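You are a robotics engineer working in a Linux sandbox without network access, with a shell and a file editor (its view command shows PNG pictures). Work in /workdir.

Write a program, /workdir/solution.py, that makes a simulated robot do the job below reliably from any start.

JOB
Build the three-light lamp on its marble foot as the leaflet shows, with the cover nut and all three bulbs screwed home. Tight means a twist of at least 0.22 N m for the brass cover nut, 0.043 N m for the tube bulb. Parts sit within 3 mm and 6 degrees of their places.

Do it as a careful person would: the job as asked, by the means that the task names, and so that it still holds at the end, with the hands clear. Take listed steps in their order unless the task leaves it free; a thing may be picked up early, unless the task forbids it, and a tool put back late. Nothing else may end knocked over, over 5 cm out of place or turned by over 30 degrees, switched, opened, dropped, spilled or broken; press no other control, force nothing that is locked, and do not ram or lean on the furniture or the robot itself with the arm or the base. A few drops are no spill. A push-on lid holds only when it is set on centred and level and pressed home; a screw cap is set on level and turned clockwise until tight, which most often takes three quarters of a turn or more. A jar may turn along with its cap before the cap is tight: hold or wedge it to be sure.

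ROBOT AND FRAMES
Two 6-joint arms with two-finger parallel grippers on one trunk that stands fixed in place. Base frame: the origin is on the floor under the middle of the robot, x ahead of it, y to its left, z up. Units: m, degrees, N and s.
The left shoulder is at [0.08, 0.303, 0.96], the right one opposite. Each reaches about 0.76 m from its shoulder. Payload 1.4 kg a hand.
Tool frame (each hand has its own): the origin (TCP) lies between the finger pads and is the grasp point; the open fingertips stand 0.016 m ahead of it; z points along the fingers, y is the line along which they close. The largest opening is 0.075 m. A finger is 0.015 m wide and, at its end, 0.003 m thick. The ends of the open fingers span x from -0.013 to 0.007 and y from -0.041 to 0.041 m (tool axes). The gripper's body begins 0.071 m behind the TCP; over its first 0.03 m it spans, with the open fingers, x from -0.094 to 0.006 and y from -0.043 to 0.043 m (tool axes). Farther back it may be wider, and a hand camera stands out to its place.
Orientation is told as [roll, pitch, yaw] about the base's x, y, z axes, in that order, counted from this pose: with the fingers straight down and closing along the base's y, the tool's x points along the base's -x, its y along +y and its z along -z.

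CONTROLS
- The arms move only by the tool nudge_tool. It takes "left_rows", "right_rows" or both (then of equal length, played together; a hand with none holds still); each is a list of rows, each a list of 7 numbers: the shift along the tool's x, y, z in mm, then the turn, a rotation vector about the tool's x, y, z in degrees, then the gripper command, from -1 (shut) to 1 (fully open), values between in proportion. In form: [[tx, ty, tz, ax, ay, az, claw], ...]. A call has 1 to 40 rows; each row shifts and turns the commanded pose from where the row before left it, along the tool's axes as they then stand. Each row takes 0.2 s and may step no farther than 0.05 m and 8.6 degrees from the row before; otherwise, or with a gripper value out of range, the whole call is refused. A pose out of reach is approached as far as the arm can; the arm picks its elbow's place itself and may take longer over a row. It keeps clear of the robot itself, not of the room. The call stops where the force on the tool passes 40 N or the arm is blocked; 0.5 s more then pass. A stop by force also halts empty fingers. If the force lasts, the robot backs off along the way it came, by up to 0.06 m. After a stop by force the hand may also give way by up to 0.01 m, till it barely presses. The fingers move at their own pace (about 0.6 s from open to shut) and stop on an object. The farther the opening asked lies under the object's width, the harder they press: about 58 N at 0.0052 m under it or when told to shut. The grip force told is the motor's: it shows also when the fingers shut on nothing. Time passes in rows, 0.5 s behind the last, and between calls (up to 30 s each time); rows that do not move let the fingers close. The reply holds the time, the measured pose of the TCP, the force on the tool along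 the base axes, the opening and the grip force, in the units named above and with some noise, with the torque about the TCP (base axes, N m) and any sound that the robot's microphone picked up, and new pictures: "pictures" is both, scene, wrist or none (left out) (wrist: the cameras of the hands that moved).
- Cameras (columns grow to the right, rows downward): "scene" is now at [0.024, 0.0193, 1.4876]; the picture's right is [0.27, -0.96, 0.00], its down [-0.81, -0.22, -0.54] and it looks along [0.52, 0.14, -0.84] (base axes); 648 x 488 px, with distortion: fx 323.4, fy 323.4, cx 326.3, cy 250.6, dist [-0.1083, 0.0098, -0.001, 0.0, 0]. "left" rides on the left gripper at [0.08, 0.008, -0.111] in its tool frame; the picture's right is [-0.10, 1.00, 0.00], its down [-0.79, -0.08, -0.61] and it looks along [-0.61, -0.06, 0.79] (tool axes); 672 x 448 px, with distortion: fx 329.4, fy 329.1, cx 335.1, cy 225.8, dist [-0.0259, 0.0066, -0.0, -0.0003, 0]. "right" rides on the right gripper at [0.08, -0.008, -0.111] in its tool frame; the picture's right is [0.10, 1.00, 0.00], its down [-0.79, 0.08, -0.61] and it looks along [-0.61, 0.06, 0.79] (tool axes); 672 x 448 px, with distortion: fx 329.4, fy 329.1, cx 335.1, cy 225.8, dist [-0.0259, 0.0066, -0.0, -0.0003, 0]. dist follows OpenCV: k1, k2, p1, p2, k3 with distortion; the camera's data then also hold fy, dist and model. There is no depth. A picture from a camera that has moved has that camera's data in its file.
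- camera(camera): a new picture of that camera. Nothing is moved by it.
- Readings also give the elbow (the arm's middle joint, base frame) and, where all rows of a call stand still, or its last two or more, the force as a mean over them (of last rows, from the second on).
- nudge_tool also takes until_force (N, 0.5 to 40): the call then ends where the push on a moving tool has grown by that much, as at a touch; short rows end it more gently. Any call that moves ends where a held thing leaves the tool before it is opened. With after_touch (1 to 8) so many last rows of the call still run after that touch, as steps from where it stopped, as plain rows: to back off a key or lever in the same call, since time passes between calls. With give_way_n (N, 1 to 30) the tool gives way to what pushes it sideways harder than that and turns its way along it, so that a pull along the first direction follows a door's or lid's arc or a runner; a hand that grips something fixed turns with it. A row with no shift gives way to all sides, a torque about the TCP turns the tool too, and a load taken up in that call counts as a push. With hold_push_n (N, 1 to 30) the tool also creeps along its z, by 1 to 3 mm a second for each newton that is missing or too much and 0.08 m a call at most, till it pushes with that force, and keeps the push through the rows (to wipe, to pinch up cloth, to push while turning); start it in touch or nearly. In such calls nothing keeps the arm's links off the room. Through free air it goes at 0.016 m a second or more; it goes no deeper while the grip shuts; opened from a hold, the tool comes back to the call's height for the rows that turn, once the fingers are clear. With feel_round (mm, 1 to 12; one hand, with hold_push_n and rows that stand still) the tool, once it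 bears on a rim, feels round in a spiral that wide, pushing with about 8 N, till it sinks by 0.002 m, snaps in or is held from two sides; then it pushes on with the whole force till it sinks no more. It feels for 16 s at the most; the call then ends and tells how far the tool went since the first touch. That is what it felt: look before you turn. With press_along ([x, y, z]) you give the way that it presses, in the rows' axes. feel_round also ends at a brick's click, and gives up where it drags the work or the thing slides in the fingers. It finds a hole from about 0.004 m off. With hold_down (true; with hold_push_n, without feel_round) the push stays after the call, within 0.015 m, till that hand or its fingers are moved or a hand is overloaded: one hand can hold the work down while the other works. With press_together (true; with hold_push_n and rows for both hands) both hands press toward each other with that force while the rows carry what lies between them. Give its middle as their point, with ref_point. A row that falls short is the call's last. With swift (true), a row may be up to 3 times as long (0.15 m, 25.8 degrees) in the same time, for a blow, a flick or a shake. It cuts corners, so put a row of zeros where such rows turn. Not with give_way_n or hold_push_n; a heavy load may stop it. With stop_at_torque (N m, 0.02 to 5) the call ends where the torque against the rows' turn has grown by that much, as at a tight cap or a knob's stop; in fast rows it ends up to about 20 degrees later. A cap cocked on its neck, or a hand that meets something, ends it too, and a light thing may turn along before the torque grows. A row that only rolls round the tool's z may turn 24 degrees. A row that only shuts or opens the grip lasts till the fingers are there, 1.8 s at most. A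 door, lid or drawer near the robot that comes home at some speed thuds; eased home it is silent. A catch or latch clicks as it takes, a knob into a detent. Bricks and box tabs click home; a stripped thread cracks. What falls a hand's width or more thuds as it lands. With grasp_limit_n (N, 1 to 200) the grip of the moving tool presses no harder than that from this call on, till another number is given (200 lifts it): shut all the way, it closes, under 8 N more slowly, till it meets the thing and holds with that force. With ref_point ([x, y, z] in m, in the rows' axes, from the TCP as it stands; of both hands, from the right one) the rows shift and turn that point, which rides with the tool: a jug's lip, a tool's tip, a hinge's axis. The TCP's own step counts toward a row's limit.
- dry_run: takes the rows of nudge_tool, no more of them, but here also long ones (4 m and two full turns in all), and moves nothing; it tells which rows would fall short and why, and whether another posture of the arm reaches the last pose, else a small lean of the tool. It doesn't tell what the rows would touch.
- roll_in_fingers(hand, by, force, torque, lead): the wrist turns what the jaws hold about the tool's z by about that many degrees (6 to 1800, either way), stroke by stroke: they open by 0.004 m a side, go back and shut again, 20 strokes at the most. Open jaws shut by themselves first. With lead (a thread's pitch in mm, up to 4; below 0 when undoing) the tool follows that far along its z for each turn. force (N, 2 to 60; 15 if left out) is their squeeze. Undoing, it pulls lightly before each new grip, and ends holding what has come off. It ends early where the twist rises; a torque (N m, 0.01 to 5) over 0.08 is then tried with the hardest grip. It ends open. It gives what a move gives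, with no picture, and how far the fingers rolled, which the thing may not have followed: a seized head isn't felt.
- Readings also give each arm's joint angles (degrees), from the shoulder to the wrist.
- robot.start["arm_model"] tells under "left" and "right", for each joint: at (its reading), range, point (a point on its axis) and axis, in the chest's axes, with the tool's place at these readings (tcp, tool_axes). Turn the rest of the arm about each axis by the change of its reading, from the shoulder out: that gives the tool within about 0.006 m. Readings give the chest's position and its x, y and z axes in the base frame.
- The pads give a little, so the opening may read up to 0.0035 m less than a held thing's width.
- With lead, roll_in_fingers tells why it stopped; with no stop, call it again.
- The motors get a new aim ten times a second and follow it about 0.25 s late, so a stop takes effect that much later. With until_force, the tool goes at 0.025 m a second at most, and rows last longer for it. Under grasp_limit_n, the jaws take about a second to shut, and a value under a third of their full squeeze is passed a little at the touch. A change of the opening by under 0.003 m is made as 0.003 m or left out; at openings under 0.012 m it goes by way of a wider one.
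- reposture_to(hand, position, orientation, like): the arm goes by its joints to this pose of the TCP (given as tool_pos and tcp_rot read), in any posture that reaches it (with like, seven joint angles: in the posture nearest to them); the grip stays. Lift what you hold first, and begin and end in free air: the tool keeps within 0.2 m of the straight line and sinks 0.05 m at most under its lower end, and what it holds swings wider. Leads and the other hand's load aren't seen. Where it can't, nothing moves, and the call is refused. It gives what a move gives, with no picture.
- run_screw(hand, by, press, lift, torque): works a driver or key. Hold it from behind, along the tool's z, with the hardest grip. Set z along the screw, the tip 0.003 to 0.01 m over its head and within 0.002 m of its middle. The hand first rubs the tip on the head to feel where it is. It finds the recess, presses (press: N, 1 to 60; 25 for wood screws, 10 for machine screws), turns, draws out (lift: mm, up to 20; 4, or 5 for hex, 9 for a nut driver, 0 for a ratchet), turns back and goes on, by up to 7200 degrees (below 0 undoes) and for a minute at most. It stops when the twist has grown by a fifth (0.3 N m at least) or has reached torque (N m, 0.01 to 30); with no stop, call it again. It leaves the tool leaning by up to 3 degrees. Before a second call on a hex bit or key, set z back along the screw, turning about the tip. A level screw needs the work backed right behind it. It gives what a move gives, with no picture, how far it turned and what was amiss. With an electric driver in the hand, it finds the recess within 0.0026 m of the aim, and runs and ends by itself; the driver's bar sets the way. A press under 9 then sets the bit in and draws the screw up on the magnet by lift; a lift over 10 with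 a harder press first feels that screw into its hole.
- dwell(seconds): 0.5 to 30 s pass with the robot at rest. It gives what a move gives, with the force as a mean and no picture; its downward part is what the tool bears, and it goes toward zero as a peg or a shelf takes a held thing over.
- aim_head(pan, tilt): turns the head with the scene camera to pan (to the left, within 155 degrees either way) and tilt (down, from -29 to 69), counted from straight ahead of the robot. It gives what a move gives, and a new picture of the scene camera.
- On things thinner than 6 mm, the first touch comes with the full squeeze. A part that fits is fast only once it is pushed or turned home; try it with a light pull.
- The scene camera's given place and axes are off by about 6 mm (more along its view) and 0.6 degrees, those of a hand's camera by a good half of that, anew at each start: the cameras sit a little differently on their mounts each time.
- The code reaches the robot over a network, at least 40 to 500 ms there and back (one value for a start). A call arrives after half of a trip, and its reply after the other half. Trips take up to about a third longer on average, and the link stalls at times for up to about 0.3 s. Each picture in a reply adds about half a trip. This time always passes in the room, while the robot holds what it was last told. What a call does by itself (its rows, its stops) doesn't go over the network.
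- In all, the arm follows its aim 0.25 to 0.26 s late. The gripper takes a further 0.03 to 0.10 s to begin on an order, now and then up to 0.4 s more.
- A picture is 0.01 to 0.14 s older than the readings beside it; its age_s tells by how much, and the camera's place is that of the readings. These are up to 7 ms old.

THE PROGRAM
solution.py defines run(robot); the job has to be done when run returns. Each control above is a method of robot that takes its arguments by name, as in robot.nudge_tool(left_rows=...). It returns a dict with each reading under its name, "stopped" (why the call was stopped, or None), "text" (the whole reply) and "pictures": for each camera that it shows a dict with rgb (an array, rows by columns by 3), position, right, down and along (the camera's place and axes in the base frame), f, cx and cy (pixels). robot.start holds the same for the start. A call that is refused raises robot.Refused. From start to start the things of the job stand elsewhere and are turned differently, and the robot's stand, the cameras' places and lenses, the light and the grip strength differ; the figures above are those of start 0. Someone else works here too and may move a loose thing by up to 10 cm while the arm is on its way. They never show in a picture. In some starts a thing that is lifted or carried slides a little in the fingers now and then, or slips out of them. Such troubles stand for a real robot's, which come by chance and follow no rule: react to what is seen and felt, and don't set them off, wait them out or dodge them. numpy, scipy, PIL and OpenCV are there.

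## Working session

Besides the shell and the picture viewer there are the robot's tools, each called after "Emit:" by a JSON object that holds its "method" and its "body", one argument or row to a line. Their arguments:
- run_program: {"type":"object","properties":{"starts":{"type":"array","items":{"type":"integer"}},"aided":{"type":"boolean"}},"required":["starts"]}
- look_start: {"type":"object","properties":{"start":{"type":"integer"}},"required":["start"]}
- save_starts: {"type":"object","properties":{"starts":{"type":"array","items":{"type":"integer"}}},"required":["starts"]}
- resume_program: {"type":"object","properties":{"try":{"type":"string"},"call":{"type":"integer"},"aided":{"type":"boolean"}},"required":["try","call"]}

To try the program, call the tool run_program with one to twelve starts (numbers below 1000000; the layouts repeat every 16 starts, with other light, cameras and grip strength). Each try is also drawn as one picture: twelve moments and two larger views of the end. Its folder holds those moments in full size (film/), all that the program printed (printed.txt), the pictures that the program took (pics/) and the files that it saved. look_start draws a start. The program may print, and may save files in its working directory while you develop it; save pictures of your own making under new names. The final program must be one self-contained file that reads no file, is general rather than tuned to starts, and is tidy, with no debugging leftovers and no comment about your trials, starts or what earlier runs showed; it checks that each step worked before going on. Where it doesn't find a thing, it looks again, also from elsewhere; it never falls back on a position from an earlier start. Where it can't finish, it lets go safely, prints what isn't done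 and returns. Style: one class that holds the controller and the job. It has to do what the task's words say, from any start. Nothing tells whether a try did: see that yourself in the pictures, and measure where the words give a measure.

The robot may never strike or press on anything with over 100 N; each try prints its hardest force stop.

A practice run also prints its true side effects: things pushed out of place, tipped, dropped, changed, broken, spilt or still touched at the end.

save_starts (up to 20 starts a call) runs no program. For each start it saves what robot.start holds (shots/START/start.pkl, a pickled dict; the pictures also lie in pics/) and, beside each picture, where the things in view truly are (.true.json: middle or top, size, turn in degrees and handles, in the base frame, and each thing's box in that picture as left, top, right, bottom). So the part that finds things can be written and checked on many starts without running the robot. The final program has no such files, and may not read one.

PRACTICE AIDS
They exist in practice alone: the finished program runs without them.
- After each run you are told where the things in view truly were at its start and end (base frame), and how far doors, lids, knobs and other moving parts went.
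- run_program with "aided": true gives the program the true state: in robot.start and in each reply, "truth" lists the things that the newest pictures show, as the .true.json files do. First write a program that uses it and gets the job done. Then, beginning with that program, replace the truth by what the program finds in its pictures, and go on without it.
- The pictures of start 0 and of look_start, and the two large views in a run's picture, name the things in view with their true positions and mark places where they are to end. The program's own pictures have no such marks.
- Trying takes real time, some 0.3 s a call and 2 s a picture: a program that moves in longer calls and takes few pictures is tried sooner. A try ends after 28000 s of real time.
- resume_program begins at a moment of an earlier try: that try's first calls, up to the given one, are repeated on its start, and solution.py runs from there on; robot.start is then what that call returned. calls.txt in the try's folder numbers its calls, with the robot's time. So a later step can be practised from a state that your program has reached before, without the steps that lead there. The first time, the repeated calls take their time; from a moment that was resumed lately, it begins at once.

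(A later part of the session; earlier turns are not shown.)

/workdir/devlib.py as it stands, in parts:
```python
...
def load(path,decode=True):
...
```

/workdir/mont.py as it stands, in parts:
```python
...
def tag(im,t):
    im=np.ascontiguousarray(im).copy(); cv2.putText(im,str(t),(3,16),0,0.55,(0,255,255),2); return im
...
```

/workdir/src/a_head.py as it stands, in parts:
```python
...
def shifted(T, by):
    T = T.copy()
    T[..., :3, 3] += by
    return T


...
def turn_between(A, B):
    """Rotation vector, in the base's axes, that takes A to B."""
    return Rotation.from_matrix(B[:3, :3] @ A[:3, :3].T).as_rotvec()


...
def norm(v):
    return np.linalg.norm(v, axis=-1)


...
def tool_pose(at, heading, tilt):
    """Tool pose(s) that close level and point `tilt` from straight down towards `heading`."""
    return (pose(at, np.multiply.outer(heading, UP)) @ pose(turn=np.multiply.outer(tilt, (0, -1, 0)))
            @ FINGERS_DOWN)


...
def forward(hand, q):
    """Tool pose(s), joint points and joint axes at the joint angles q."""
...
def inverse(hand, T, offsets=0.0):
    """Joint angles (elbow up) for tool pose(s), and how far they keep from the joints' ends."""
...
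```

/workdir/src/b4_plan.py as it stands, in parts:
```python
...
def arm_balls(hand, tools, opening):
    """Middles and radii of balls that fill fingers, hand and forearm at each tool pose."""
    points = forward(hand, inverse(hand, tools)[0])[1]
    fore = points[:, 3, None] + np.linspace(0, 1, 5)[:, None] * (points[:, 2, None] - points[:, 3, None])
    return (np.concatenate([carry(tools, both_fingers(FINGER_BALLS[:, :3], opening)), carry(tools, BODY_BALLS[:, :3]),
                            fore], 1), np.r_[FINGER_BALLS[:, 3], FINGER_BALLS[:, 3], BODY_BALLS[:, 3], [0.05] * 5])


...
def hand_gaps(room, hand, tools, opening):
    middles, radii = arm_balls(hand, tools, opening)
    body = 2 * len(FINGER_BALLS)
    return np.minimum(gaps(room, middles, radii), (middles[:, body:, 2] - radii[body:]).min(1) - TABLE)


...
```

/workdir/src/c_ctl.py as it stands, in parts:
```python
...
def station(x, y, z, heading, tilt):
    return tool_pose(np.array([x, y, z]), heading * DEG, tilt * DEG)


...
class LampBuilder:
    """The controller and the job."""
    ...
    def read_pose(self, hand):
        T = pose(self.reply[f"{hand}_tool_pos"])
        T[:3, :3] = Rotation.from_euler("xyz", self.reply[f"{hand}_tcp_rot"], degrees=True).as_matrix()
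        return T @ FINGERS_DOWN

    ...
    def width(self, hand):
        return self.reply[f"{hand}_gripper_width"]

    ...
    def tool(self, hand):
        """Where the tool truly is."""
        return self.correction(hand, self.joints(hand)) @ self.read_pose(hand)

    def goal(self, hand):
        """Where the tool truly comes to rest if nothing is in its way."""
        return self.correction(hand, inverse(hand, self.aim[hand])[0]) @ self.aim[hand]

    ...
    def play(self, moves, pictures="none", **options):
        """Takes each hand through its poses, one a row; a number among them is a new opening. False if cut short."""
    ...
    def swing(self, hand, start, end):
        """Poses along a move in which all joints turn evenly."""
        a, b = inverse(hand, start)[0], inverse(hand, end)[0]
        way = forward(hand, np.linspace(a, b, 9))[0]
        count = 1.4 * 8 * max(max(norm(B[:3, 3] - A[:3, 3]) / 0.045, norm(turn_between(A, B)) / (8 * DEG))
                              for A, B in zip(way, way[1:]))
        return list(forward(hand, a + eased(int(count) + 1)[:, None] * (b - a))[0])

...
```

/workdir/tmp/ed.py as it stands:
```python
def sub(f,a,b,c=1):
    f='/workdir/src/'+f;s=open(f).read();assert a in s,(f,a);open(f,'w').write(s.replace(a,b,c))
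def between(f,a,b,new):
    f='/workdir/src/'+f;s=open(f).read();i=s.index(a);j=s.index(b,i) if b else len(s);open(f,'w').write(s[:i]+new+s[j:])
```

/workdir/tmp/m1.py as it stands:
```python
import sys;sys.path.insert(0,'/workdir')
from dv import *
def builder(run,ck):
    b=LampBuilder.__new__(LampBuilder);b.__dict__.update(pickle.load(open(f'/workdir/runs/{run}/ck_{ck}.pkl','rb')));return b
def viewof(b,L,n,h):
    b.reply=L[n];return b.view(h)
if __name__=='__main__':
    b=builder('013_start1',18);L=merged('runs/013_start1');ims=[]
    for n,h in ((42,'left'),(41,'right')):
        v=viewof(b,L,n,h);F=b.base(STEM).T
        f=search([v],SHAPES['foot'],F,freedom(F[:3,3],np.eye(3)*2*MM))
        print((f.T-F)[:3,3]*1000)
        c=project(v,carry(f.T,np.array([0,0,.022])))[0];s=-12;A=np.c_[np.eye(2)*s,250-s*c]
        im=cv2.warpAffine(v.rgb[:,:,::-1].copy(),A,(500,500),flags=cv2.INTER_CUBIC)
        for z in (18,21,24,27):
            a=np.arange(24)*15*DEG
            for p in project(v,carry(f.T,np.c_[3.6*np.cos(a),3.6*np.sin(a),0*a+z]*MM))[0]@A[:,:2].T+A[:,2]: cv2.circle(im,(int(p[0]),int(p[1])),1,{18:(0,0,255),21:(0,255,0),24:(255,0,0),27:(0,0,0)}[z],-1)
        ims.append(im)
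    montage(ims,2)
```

```bash
cd /workdir && grep -v "  fit\|settle\|sight\|hold moved\|view " runs/024_start1/dev.txt | cut -c1-170
```

```text
399 ===== bulb 0 clock 1017.6 real 0 cpu 0
399 strokes left 9.66 37.0 10
401 lamp [-0.3  0.1  0.7] 0.26 0.68 1
401 seated [-1.5 -0.8  6.5] 0.9 221
403 lamp [1.7 1.2 0.1] 0.39 0.72 1
403 seated [-0.  -0.3  5.3] 0.79 303
405 stroke 100.33 0 22.7 [-0.3 -2.3 -4.8] [-1.6, -0.1, -0.7] 3.0
406 lamp [-1.3 -0.7  0.5] -0.72 0.72 1
406 seated [-0.1 -0.5  4.6] 0.81 310
408 stroke 100.08 0 22.7 [ 1.1 -0.9  0.1] [-0.3, -1.1, -0.4] 7.0
409 lamp [-0.   0.5  0.5] -0.14 0.77 1
409 seated [-0.   0.   3.7] 0.79 304
411 stroke 99.89 0 23.1 [0.6 1.4 1.2] [-3.3, 0.8, 0.3] 1.0
412 lamp [0.4 1.3 0.4] -0.32 0.73 1
412 seated [-0.4  0.3  3.2] 0.81 297
414 stroke 99.82 0 23.0 [-0.1  0.9 -2.6] [-1.5, -0.3, 0.2] 5.0
415 lamp [-0.1  0.7  0.1] -0.52 0.73 1
415 seated [-0.4  0.3  2.4] 0.72 294
417 stroke 99.92 0 22.8 [-0.2  1.9  1.1] [1.2, -0.5, 0.1] 2.0
418 lamp [-0.3  0.2 -0.2] 0.33 0.73 1
418 seated [-0.3 -0.   1.7] 0.79 287
420 stroke 99.88 0 23.1 [-0.8  0.5 -1.2] [-0.8, 0.8, -0.5] 1.0
421 lamp [0.3 0.8 0.1] -0.65 0.76 1
421 seated [-0.2 -0.1  0.9] 0.81 286
423 stroke 100.23 0 23.1 [-0.1 -0.3 -0.1] [-2.9, 0.4, 0.0] 1.0
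424 lamp [ 0.1 -0.1 -0.2] -0.3 0.72 1
424 seated [-0.1  0.   0.1] 0.79 289
426   !! ['stopped in row 5 (left hand): the torque grew by the amount asked; the commanded pose is now the measured one']
426 stroke 27.97 1 22.5 [ 0.4 -1.2  2.3] [0.9, 0.3, 0.5] -1.0
427 lamp [-0.  -0.3  0. ] -1.37 0.72 1
427 seated [ 0.1  0.1 -0.2] 0.76 292
429   !! ['stopped in row 2 (left hand): the torque grew by the amount asked; the commanded pose is now the measured one']
429 stroke 2.1 2 23.0 [ 2.9 -0.2  0.8] [-3.4, 1.6, -1.4] 6.0
430 lamp [ 0.5 -0.2  0.2] -1.52 0.73 1
430 seated [ 0.   0.2 -0.3] 0.68 290
432 ===== bulb 1 clock 1110.3 real 223 cpu 3
432 leg bulb air right 4.68
434 rests bulb [-1.4  0.8  2.7]
436 rests bulb [0.1 0.2 0.1]
438 gripped bulb right -105.0 [-1.3  0.7 -1.9] -0.8 8.8
445 gripped bulb left 15.0 [ 0.4 -0.1  0.6] -1.0 14.6
449 ===== bulb 1 clock 1157.9 real 271 cpu 5
449 leg bulb direct left 0.02
449 ===== mount bulb 1 clock 1157.9 real 271 cpu 5
454 lamp [-0.5 -3.8  0.1] 4.55 0.73 1
454 miss [  0.6 -10.4  21.9]
459 lamp [-0.3 -0.6  0.1] -0.08 0.69 1
459 miss [ 0.6 -0.3 17. ]
463 entered [-0.1 -0.4 -6.5] [0.8, 0.4, -0.2]
464 lowered [ 0.3 -0.2  5. ] [1.8, -1.1, 3.6]
467 lamp [ 0.2  0.4 -0.2] 0.26 0.57 1
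467 seated [1.1 0.4 7. ] 0.75 191
467 seated [-0.2  2.3  6. ] 0.87 200
467 ===== bulb 1 clock 1194.5 real 317 cpu 7
467 strokes left 7.19 22.0 13
469 lamp [0.3 0.3 0. ] 0.16 0.57 1
469 seated [0.3 1.  6.7] 0.83 200
472 lamp [0.8 1.  0.1] 0.25 0.56 1
472 seated [0.3 0.8 6.2] 0.67 281
474 stroke 129.98 0 23.0 [-1.5 -0.5 -0.4] [-0.6, -0.4, 0.6] 5.0
475 lamp [-0.6 -1.1  0.2] -0.05 0.55 1
475 seated [0.3 0.8 5.2] 0.68 281
477 stroke 130.36 0 22.7 [-0.5 -1.2  0. ] [0.1, -1.7, -0.2] -1.0
478 lamp [0.3 0.2 0.4] -0.06 0.55 1
478 seated [0.3 0.8 4.2] 0.76 281
480 stroke 129.83 0 23.0 [-1.2 -2.   0.4] [0.4, -0.6, 0.8] 0.0
481 lamp [-0.1 -0.3  0.3] -0.13 0.56 1
481 seated [0.4 0.8 3.2] 0.63 280
483 stroke 130.35 0 23.0 [-0.2 -3.  -1. ] [-0.9, -2.7, 0.3] 3.0
484 lamp [0.2 0.1 0.1] -0.61 0.59 1
484 seated [0.5 0.8 2.6] 0.71 280
486 stroke 130.29 0 23.1 [-0.2 -3.4  1. ] [-0.7, -2.7, 0.4] -2.0
487 lamp [0.  0.6 0.6] -1.29 0.64 1
487 seated [0.4 1.  2.4] 0.7 279
489 stroke 130.63 0 22.7 [-0.2 -3.1 -0.5] [-1.4, -3.7, 1.0] -1.0
490 lamp [1.1 1.6 0.3] -0.85 0.65 1
490 seated [0.1 0.8 2.1] 0.71 279
492 stroke 130.05 0 22.5 [-0.7 -4.5  1.2] [-1.9, -3.9, 0.1] -2.0
493 lamp [-1.9  0.8  0. ] -2.31 0.67 1
493 seated [0.2 0.9 2.5] 0.73 285
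495 stroke 129.99 0 21.1 [ 2.7 -0.9 -0.2] [-1.3, -4.1, -0.2] 3.0
496 lamp [-8.5  2.2 -1.2] -12.08 0.4 16
496 seated [ 0.4 -0.7  0.6] 0.59 263
498 stroke 130.01 0 21.1 [-1.6 -0.8  1.5] [-1.8, -3.7, -1.7] 1.0
499 lamp [-3.1  4.8  0.5] -4.83 0.22 16
499 SETBACK the foot isn't where it was
502 ===== foot 3 clock 1313.8 real 703 cpu 12
505 found [('foot', 0.66, 0)] {}
505 ===== foot 3 clock 1329.7 real 720 cpu 16
505 ===== bulb 1 clock 1329.7 real 720 cpu 16
505 strokes left 7.08 22.0 13
506 lamp [-0.2  1.  -0.4] -12.55 0.67 16
506 seated [-0.3  1.   3.1] 0.85 181
509 lamp [ 1.3  1.1 -0.1] 0.15 0.65 1
509 seated [-0.2  1.   2.6] 0.64 271
511 stroke 130.09 0 23.0 [-1.9 -1.6 -0. ] [-0.3, -0.9, -2.3] -3.0
512 lamp [-1.2 -1.6  0.2] -0.11 0.65 1
512 seated [-0.1  0.8  1.4] 0.61 279
514 stroke 129.18 0 22.7 [-0.8 -0.5  0.1] [-1.8, -1.0, -2.0] 13.0
515 lamp [ 0.3  0.2 -0.2] -0.08 0.65 1
515 seated [ 0.4 -0.5 -1.1] 0.57 274
517   !! ['stopped in row 3 (left hand): the torque grew by the amount asked; the commanded pose is now the measured one']
517 stroke 11.91 1 22.7 [4.2 2.1 1. ] [-0.3, -0.7, -0.2] -3.0
518 lamp [-0.3 -0.  -0. ] 0.2 0.62 1
518 seated [ 0.6 -0.5 -1.2] 0.6 273
520   !! ['stopped in row 3 (left hand): the torque grew by the amount asked; the commanded pose is now the measured one']
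520 stroke 10.63 2 22.7 [0.6 0.9 0. ] [-0.9, 1.2, 0.1] -1.0
521 lamp [ 0.4  0.5 -0. ] -0.01 0.67 1
521 seated [ 0.4 -0.4 -1.1] 0.62 274
523 ===== bulb 2 clock 1380.0 real 845 cpu 19
523 leg bulb table right 10.27
525 rests bulb [-0.8  0.1  3. ]
528 rests bulb [-0.4  0.4  0.3]
530 gripped bulb right 52.0 [ 0.7  0.1 -0.7] -1.3 15.8
534 set down [0.9 1.1 2.2] [ 0.9  0.1 -0.2] [-1.1, 0.3, 1.5]
536 rests bulb [ 0.  -0.2  2.6]
536 ===== bulb 2 clock 1412.2 real 875 cpu 21
536 leg bulb air right 5.17
537 rests bulb [-0.3 -0.6 -0. ]
540 rests bulb [-0.3 -0.4 -0.4]
542 gripped bulb right -105.0 [-1.1  0.6 -0.3] -1.1 18.8
549 gripped bulb left 15.0 [-0.5 -1.2 -1.6] -1.3 16.0
553 ===== bulb 2 clock 1464.4 real 928 cpu 23
553 leg bulb direct left 0.03
553 ===== mount bulb 2 clock 1464.4 real 928 cpu 23
558 lamp [-1.  -1.7 -0.1] 1.26 0.65 1
558 miss [-2.1 -1.3 19.1]
562 entered [-0.6  0.4 -7. ] [0.1, -0.8, 0.6]
563 lowered [-0.4  0.9  5.1] [0.6, -1.2, 3.2]
566 lamp [ 0.3  0.6 -0.1] 0.1 0.64 1
566 seated [ 0.1 -0.1  6.7] 0.7 189
566 seated [1.4 0.4 5.8] 0.86 185
566 ===== bulb 2 clock 1489.7 real 969 cpu 24
566 strokes right 7.24 22.0 12
568 lamp [0.3 0.  1.9] -1.14 0.67 1
568 seated [-0.1  0.7  6.1] 0.78 194
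570 lamp [-1.9  1.2  1.4] 1.43 0.61 1
570 seated [-0.   0.8  6. ] 0.76 274
572 stroke 119.93 0 23.0 [ 2.4 -1.4  1.6] [1.0, 0.0, 0.3] -1.0
573 lamp [ 0.7 -0.3  1.3] -0.11 0.62 1
573 seated [-0.   0.8  5.1] 0.8 277
575 stroke 120.18 0 23.1 [ 4.  -0.4  0.8] [0.7, -1.0, -0.3] 2.0
576 lamp [ 0.5 -1.2  1.3] -0.59 0.64 1
576 seated [0.  1.  4.4] 0.8 280
578 stroke 120.24 0 22.7 [ 3.6  0.4 -0.7] [2.4, -1.9, 0.0] 0.0
579 lamp [-1.2  1.8  1.8] -0.34 0.73 1
579 seated [0.4 1.  4.1] 0.79 272
581 stroke 120.66 0 22.7 [ 3.2  0.  -0.2] [1.6, -2.1, 0.5] 3.0
582 lamp [-0.3  0.   1. ] -0.56 0.75 1
582 seated [0.8 0.9 3.9] 0.83 265
584 stroke 120.07 0 22.8 [ 3.9 -0.8  0.7] [3.1, 0.3, 1.3] 1.0
585 lamp [-0.4 -0.   0.7] -0.25 0.73 1
585 seated [0.4 0.8 4. ] 0.83 265
587 stroke 119.98 0 22.7 [ 3.3 -0.5  0.1] [1.9, -2.8, 0.4] -1.0
588 lamp [-0.8 -1.3  1.3] -1.43 0.73 1
588 seated [0.3 0.8 4.5] 0.83 284
590 stroke 120.19 0 22.4 [-0.3  1.9 -0.8] [4.5, 0.6, 0.0] 0.0
591 lamp [-1.1 -6.8  1.1] -7.63 0.73 16
591 seated [0.3 0.7 4.2] 0.76 254
593 stroke 120.01 0 23.0 [-0.1 -0.3  0.7] [4.0, -2.0, 0.0] 0.0
594 lamp [-1.4 -1.1  1.1] -2.05 0.7 1
594 seated [0.2 0.1 3.5] 0.71 269
596 stroke 119.81 0 22.7 [-0.8 -0.7  0.4] [3.1, -3.0, 0.1] 3.0
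597 lamp [-0.5 -1.5  0.8] -1.71 0.72 1
597 seated [0.2 0.2 4. ] 0.71 241
599 stroke 119.81 0 23.0 [-1.5 -0.4 -0.4] [2.3, -1.2, 0.2] 6.0
600 lamp [-0.4 -1.2  0.5] -1.52 0.69 1
600 seated [0.2 0.2 3.9] 0.76 271
602 stroke 119.84 0 23.0 [ 1.3 -1.7  0.8] [3.9, -2.4, 0.0] 0.0
603 lamp [-0.5 -1.1  1. ] -1.61 0.72 1
603 seated [0.2 0.2 4.5] 0.75 243
605 stroke 120.46 0 22.7 [-1.1 -0.1 -0.7] [2.8, -2.3, 0.1] 2.0
606 lamp [-0.8 -1.7  0.6] -2.07 0.73 1
606 seated [0.1 0.2 4.6] 0.73 250
608 stroke 119.55 0 22.8 [-0.4 -0.8  0.2] [2.7, -2.8, -1.7] -1.0
609 lamp [-0.7 -1.1  0.7] -1.43 0.7 1
609 seated [ 0.1 -0.1  4.5] 0.74 276
611 stroke 120.25 0 22.8 [ 0.6 -1.2  0.4] [2.7, -2.1, -0.7] 1.0
612 lamp [-0.6 -1.7  0.9] -2.06 0.71 1
612 seated [0.2 0.1 5. ] 0.75 262
614 stroke 119.61 0 22.7 [-0.6 -0.7 -1.3] [3.3, -2.4, -0.8] -1.0
615 lamp [-1.1 -1.4  0.8] -1.94 0.71 1
615 seated [ 0.  -0.5  4.4] 0.81 254
616 SETBACK the bulb isn't between the fingers
622 ===== bulb 2 clock 1666.2 real 1698 cpu 29
622 strokes right 7.32 22.0 12
624 lamp [ 2.9 -2.8  1.4] -0.07 0.65 1
624 seated [-0.8  1.7 -0.6] 0.17 191
624 SETBACK the bulb isn't on its seat
626   !! ['right hand out of reach, approached as far as the arm can: row 4 (row 4: joint 4 at its end (1 is at the shoulder); short by 0.012 m and 0.0 degrees)']
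627 ===== bulb 2 clock 1673.9 real 1704 cpu 29
629   !! ['left hand out of reach, approached as far as the arm can: row 11 (row 11: the arm would meet the other arm; short by 0.01 m and 3.0 degrees)']
630   !! ['left hand out of reach, approached as far as the arm can: row 2 (row 2: the arm would meet the other arm; short by 0.005 m and 4.0 degrees)']
630 found [] {'bulb': 1}
630 seated [ 0. -0.  6.] 0.0 0
646 found [] {'bulb': 1}
646 seated [-2.2 -0.   8.2] 0.06 136
646 seated [ 0. -0.  6.] 0.0 0
646 seated [ 0. -0.  6.] 0.0 0
646 SETBACK can't find bulb
646 ===== bulb 2 clock 1765.5 real 1787 cpu 42
662 found [] {'bulb': 1}
662 seated [-0.  0.  6.] 0.0 0
662 seated [0. 0. 6.] 0.0 0
662 SETBACK can't find bulb
662 ===== bulb 2 clock 1852.8 real 1867 cpu 54
678 found [] {'bulb': 1}
678 seated [-0.2 -0.1  0.5] 0.23 174
678 seated [-2.4 -0.1  7.3] 0.26 80
678 seated [ 0. -0.  6.] 0.0 0
678 SETBACK can't find bulb
678 ===== bulb 2 clock 1940.7 real 1950 cpu 66
694 found [('bulb', 0.43, 90)] {}
694 ===== bulb 2 clock 2023.0 real 2026 cpu 78
694 SETBACK no way to move the bulb
694 ===== bulb 2 clock 2023.0 real 2027 cpu 79
694 SETBACK no way to move the bulb
694 ===== bulb 2 clock 2023.0 real 2027 cpu 79
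694 SETBACK no way to move the bulb
696 ===== end clock 2032.8 real 2033 cpu 79
```

```bash
cd /workdir && cat fits.py; cat > tmp/pics.py <<'E'
import sys;sys.path.insert(0,'/workdir')
import cv2,numpy as np,glob
from devlib import load
from mont import tag
run=glob.glob('/workdir/runs/'+sys.argv[1]+'*')[0];want=[int(x) for x in sys.argv[2].split(',')];cols=int(sys.argv[3]) if len(sys.argv)>3 else 3
box=[int(x) for x in sys.argv[4].split(',')] if len(sys.argv)>4 else None
L=load(run+'/log.pkl',False);ims=[]
for e in L:
    if e['n'] in want:
        for c,p in (e['r'].get('pictures') or {}).items():
            im=cv2.imdecode(p['rgb'],1)[::-1,::-1,::-1].copy()
            if box: im=im[box[1]:box[3],box[0]:box[2]]
            w=1344//cols;im=cv2.resize(im,(w,im.shape[0]*w//im.shape[1]),interpolation=cv2.INTER_CUBIC)
            ims.append(tag((255*(im/255.)**.7).astype(np.uint8),f"{e['n']} {c}"))
while len(ims)%cols: ims.append(ims[0]*0)
cv2.imwrite('/workdir/tmp/a.png',np.vstack([np.hstack(ims[i:i+cols]) for i in range(0,len(ims),cols)]))
E
python tmp/pics.py 024 472,481,487,493,496,499,570,576,582,591,603,615 4 200,120,480,400
```

```text
import sys,glob,cv2,os
from mont import montage
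fs=[f for f in sorted(glob.glob(f'runs/{sys.argv[1]}/fits/*.jpg')) if int(sys.argv[2])<=int(os.path.basename(f)[:4])<=int(sys.argv[3])]
montage([cv2.imread(f) for f in fs],int(sys.argv[4]) if len(sys.argv)>4 else 5,float(sys.argv[5]) if len(sys.argv)>5 else 1)
```

View /workdir/tmp/a.png

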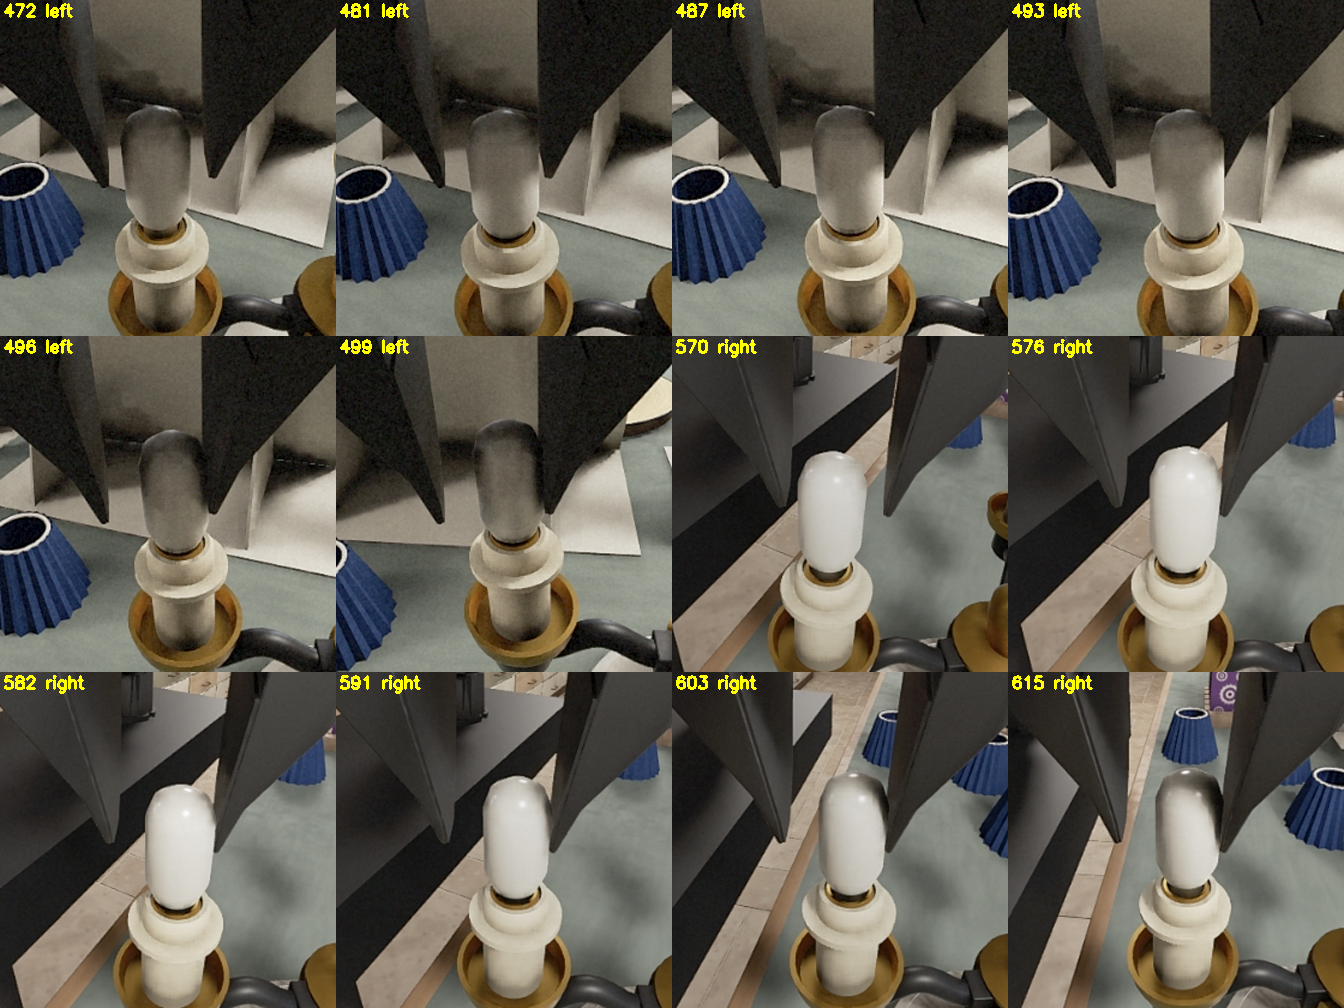

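```bash
cd /workdir; python tmp/pics.py 024 624,628,631,632,633,634,635,636,637 3; grep -n "^61[5-9]\|^62[0-7]" runs/024_start1/dev.txt | grep -v "  fit" | cut -c1-200
```

```text
483:615 lamp [-1.1 -1.4  0.8] -1.94 0.71 1
486:615 seated [ 0.  -0.5  4.4] 0.81 254
487:616 SETBACK the bulb isn't between the fingers
488:622 ===== bulb 2 clock 1666.2 real 1698 cpu 29
489:622 strokes right 7.32 22.0 12
491:624 lamp [ 2.9 -2.8  1.4] -0.07 0.65 1
494:624 seated [-0.8  1.7 -0.6] 0.17 191
495:624 SETBACK the bulb isn't on its seat
496:626   !! ['right hand out of reach, approached as far as the arm can: row 4 (row 4: joint 4 at its end (1 is at the shoulder); short by 0.012 m and 0.0 degrees)']
497:627 ===== bulb 2 clock 1673.9 real 1704 cpu 29
498:627 view left 0.04 [-90.4  45.2  27.2]
499:627 view right 0.06 [122.4  41.8  28.1]
```

View /workdir/tmp/a.png

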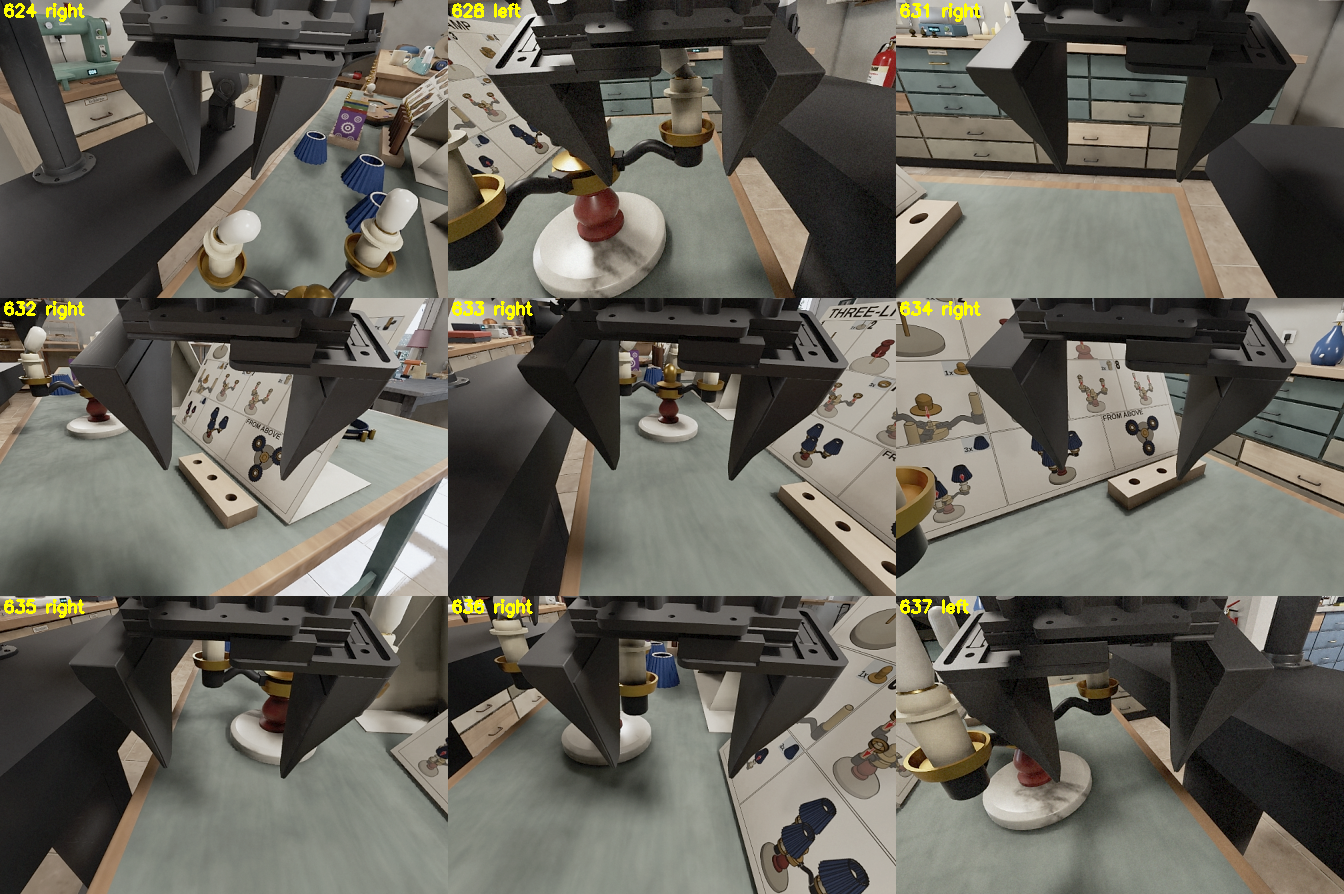

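```bash
cd /workdir && python - <<'E'
import sys;sys.path.insert(0,'/workdir');sys.path.insert(0,'/workdir/tmp')
from m1 import *
from devlib import load
np.set_printoptions(precision=3,suppress=True)
b=builder('024_start1',627);L={e['n']:e['r'] for e in load('runs/024_start1/log.pkl',False) if e['name']!='start'}
def pair(b,true):
    T={h:(b.tool(h) if true else b.read_pose(h)) for h in HANDS}
    (a,ra),(c,rc)=[arm_balls(h,T[h][None],b.width(h)) for h in HANDS]
    d=norm(a[0][:,None]-c[0])-ra[:,None]-rc;i,j=np.unravel_index(d.argmin(),d.shape)
    return round(d.min()*1000,1),i-38,j-38
print(len(FINGER_BALLS))
for n in (445,549,558,629,630):
    if 'left_tool_pos' in L[n]:
        b.reply=L[n];print(n,pair(b,1),pair(b,0),b.reply['left_tool_pos'],b.reply['left_tcp_rot'],b.reply['right_tool_pos'],b.reply['right_tcp_rot'])
m=[]
for n in L:
    if 'left_tool_pos' in L[n]: b.reply=L[n];m.append((pair(b,0),n))
print(sorted(m)[:30])
E
```

```text
18
445 (np.float64(16.8), np.int64(-37), np.int64(-37)) (np.float64(13.3), np.int64(-37), np.int64(-37)) [0.3167, -0.1777, 0.8738] [30.1, -37.2, -156.0] [0.3134, -0.2175, 0.8535] [-14.0, 68.3, -107.0]
549 (np.float64(19.6), np.int64(-19), np.int64(-19)) (np.float64(19.2), np.int64(-19), np.int64(-19)) [0.3658, -0.0794, 0.9184] [-17.6, -41.7, -52.0] [0.3718, -0.118, 0.8908] [5.6, 72.9, -85.4]
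629 (np.float64(38.1), np.int64(-2), np.int64(-36)) (np.float64(50.5), np.int64(-2), np.int64(-36)) [0.2222, 0.0624, 0.9108] [-7.5, -24.6, -36.4] [0.2745, -0.0323, 1.049] [1.5, -21.7, 116.6]
630 (np.float64(39.0), np.int64(-2), np.int64(-36)) (np.float64(51.3), np.int64(-2), np.int64(-36)) [0.2227, 0.0642, 0.9105] [-7.2, -24.3, -37.9] [0.2746, -0.0325, 1.049] [1.5, -21.7, 116.5]
[((np.float64(13.3), np.int64(-37), np.int64(-37)), 445), ((np.float64(15.0), np.int64(-37), np.int64(-37)), 446), ((np.float64(17.1), np.int64(-19), np.int64(-19)), 550), ((np.float64(17.7), np.int64(-37), np.int64(-37)), 444), ((np.float64(19.2), np.int64(-19), np.int64(-19)), 549), ((np.float64(23.7), np.int64(-19), np.int64(-19)), 548), ((np.float64(30.5), np.int64(-3), np.int64(-24)), 466), ((np.float64(35.8), np.int64(0), np.int64(-6)), 455), ((np.float64(36.5), np.int64(0), np.int64(-6)), 460), ((np.float64(36.6), np.int64(0), np.int64(-6)), 462), ((np.float64(36.9), np.int64(-2), np.int64(-6)), 465), ((np.float64(37.1), np.int64(-2), np.int64(-6)), 463), ((np.float64(37.3), np.int64(-2), np.int64(-6)), 464), ((np.float64(37.5), np.int64(0), np.int64(-6)), 457), ((np.float64(38.4), np.int64(0), np.int64(-6)), 461), ((np.float64(38.5), np.int64(-37), np.int64(-37)), 442), ((np.float64(39.9), np.int64(0), np.int64(-6)), 456), ((np.float64(42.4), np.int64(-19), np.int64(-19)), 546), ((np.float64(45.2), np.int64(-2), np.int64(-6)), 452), ((np.float64(45.2), np.int64(2), np.int64(-1)), 451), ((np.float64(48.8), np.int64(-3), np.int64(-1)), 565), ((np.float64(50.5), np.int64(-2), np.int64(-36)), 629), ((np.float64(50.6), np.int64(2), np.int64(-1)), 560), ((np.float64(51.0), np.int64(9), np.int64(-6)), 628), ((np.float64(51.1), np.int64(-2), np.int64(-6)), 563), ((np.float64(51.2), np.int64(2), np.int64(-1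)), 555), ((np.float64(51.3), np.int64(-2), np.int64(-36)), 630), ((np.float64(51.3), np.int64(-2), np.int64(-6)), 564), ((np.float64(51.5), np.int64(2), np.int64(-1)), 561), ((np.float64(51.6), np.int64(-2), np.int64(-6)), 562)]
```

```bash
cd /workdir && cat > solution.py <<'E'
import sys
sys.path.insert(0,'/workdir')
from devrun import *
def run(robot):
    b=LampBuilder(robot);b.heard=lambda:None;dice=np.random.default_rng(1);out=[]
    t=time.time()
    for st in [(.30,-.03,1.03,116,22),(.36,0,.98,40,30),(.36,-.05,.96,60,75),(.33,.0,.97,-30,10)]:
        w=b.swing('right',b.goal('right'),station(*st));b.play({'right':w+w[-1:]*2})
        R=b.read_pose('right');c,rc=arm_balls('right',R[None],.075)
        def gap(T):
            a,ra=arm_balls('left',T,.075);return (norm(a[:,:,None]-c[0])-ra[:,None]-rc).min((1,2))
        n=0
        while n<170:
            Ts=tool_pose(dice.uniform((.22,-.15,.85),(.48,.25,1.15),(300,3)),dice.uniform(-170,100,300)*DEG,dice.uniform(-10,80,300)*DEG)
            Ts=Ts[inverse('left',Ts)[1]>5*DEG];g=gap(Ts);k=(g>.003)&(g<.07)
            for T in Ts[k][:20]:
                mid=shifted(T,(0,.1,0));start=b.read_pose('left')
                if inverse('left',mid)[1]<5*DEG: continue
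                way=forward('left',np.linspace(inverse('left',start)[0],inverse('left',mid)[0],5)[1:])[0]
                if gap(way).min()<.075 or hand_gaps(Record(tree=cKDTree([[9,9,9]]),balls=[]),'left',np.array([*way,T]),.075).min()<.01: continue
                rows=[];A=start
                for B in [*way,T]:
                    s=inv(A)@B;rows.append([*map(float,s[:3,3]/MM),*map(float,turn_between(np.eye(4),s)/DEG),1]);A=B
                try: rep=robot.dry_run(left_rows=rows)['text']
                except robot.Refused as e: rep='REFUSED '+str(e)
                out.append((R,T,rep));n+=1
    pickle.dump(out,open('dry.pkl','wb'))
E
```

```text
(no output)
```

Emit:
{"method": "resume_program", "body": {
  "try": "021_start1",
  "call": 1
}}

```text
start 1: the program ran to its end; ended at 194 s after 697 calls; force stops 0; side effects: none; picture: runs/025_start1/film.png
truly, at the start (base frame, m): marble lamp foot middle [0.383, 0.036, 0.799], turned -89.0 degrees; turned red column middle [0.468, -0.108, 0.769], turned -114.0 degrees; brass arm hub middle [0.38, -0.143, 0.751], turned 23.0 degrees; black lamp arm middle [0.27, -0.296, 0.78], turned -90.0 degrees; brass drip cup middle [0.281, 0.19, 0.745], turned -69.0 degrees; cream candle sleeve middle [0.262, 0.09, 0.765], turned -103.0 degrees; indigo candle shade middle [0.25, 0.501, 0.775], turned 17.0 degrees; black lamp arm middle [0.269, -0.203, 0.78], turned 179.0 degrees; brass drip cup middle [0.367, 0.188, 0.745], turned 44.0 degrees; cream candle sleeve middle [0.236, 0.276, 0.765], turned -125.0 degrees; indigo candle shade middle [0.392, 0.45, 0.775], turned -98.0 degrees; black lamp arm middle [0.396, -0.342, 0.78], turned -84.0 degrees; brass drip cup middle [0.47, 0.154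, 0.745], turned -84.0 degrees; cream candle sleeve middle [0.315, 0.292, 0.765], turned -63.0 degrees; indigo candle shade middle [0.422, 0.303, 0.775], turned -86.0 degrees; brass cover nut middle [0.249, -0.001, 0.761], turned -11.0 degrees
truly, at the end (base frame, m): marble lamp foot middle [0.383, 0.036, 0.799], turned -89.0 degrees; turned red column middle [0.468, -0.108, 0.769], turned -114.0 degrees; brass arm hub middle [0.38, -0.143, 0.751], turned 23.0 degrees; black lamp arm middle [0.27, -0.296, 0.78], turned -90.0 degrees; brass drip cup middle [0.281, 0.19, 0.745], turned -69.0 degrees; cream candle sleeve middle [0.262, 0.09, 0.765], turned -103.0 degrees; indigo candle shade middle [0.25, 0.501, 0.775], turned 17.0 degrees; black lamp arm middle [0.269, -0.203, 0.78], turned 179.0 degrees; brass drip cup middle [0.367, 0.188, 0.745], turned 44.0 degrees; cream candle sleeve middle [0.236, 0.276, 0.765], turned -125.0 degrees; indigo candle shade middle [0.392, 0.45, 0.775], turned -98.0 degrees; black lamp arm middle [0.396, -0.342, 0.78], turned -84.0 degrees; brass drip cup middle [0.47, 0.154, 0.745], turned -84.0 degrees; cream candle sleeve middle [0.315, 0.292, 0.765], turned -63.0 degrees; indigo candle shade middle [0.422, 0.303, 0.775], turned -86.0 degrees; brass cover nut middle [0.249, -0.001, 0.761], turned -11.0 degrees
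```

```bash
cd /workdir && cat > tmp/dry.py <<'E'
import sys;sys.path.insert(0,'/workdir')
from dv import *
import re,collections
o=pickle.load(open('runs/025_start1/dry.pkl','rb'))
c=collections.Counter(re.sub(r'(?<!row )-?[\d.]+','#',x[2])[:90] for x in o)
for k,v in c.most_common(6): print(v,repr(k))
o=[x for x in o if x[2].startswith('every') or 'row 5 (row 5: the arm would meet the other' in x[2]]
cls=np.r_[([0]*8+[1]*10)*2,[2]*6,3,3,4,4,4,[5]*5];names=['tip','fing','palm','wrist','cam','fore']
D=[];y=[]
for R,T,rep in o:
    (a,ra),(c,rc)=arm_balls('left',T[None],.075),arm_balls('right',R[None],.075)
    d=norm(a[0][:,None]-c[0])-ra[:,None]-rc
    M=np.array([[d[cls==i][:,cls==j].min() for j in range(6)] for i in range(6)]);D.append(np.minimum(M,M.T)*1000);y.append('short' in rep)
D=np.array(D);y=np.array(y);print(len(y),y.sum())
lo=D[~y].min(0);print(names);print(lo.round())
un=y&~(D<lo).any((1,2));print('unexplained',un.sum())
for i in range(6):
    for j in range(i,6):
        k=D.reshape(len(D),-1).argmin(1)==i*6+j
        print(names[i],names[j],'bad',np.sort(D[k&y,i,j]).round()[-7:],'ok',np.sort(D[k&~y,i,j]).round()[:7])
E
python tmp/dry.py
```

```text
665 'every row is in reach'
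28 'left hand would fall short: row 5 (row 5: the arm would meet the other arm; short by # m a'
693 28
['tip', 'fing', 'palm', 'wrist', 'cam', 'fore']
[[ 5.  4.  6. 23. 11. 23.]
 [ 4.  8.  3.  3.  4.  9.]
 [ 6.  3. 17. 27. 11. 16.]
 [23.  3. 27. 43. 11. 37.]
 [11.  4. 11. 11. 18. 35.]
 [23.  9. 16. 37. 35. 57.]]
unexplained 18
tip tip bad [] ok [ 5.  5.  7. 14. 17. 18. 27.]
tip fing bad [17. 36.] ok [ 4.  5.  6.  8. 12. 13. 15.]
tip palm bad [22.] ok [ 6.  9.  9. 11. 13. 20. 20.]
tip wrist bad [] ok []
tip cam bad [] ok [11. 12. 13. 14. 14. 18. 23.]
tip fore bad [] ok []
fing fing bad [26.] ok [ 8.  9. 11. 12. 15. 15. 16.]
fing palm bad [] ok [ 3.  8. 12. 14. 16. 17. 18.]
fing wrist bad [13. 21. 22. 25. 47.] ok [ 3. 13. 16. 17. 19. 19. 20.]
fing cam bad [] ok [ 4.  6.  8.  9.  9.  9. 10.]
fing fore bad [ 5.  9.  9. 23.] ok [ 9. 10. 10. 13. 14. 15. 15.]
palm palm bad [] ok [20.]
palm wrist bad [10. 12. 14. 33. 34.] ok [31. 40. 41. 58. 69.]
palm cam bad [30.] ok [11. 25. 25. 25. 35. 36. 39.]
palm fore bad [21. 24. 25. 27. 28. 40. 47.] ok [19. 30. 31. 32. 34. 37. 41.]
wrist wrist bad [] ok []
wrist cam bad [] ok [11. 27. 31. 35. 44. 45. 49.]
wrist fore bad [] ok [61.]
cam cam bad [] ok [18. 30. 31. 33. 33. 35. 37.]
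cam fore bad [] ok [36. 61.]
fore fore bad [] ok []
```

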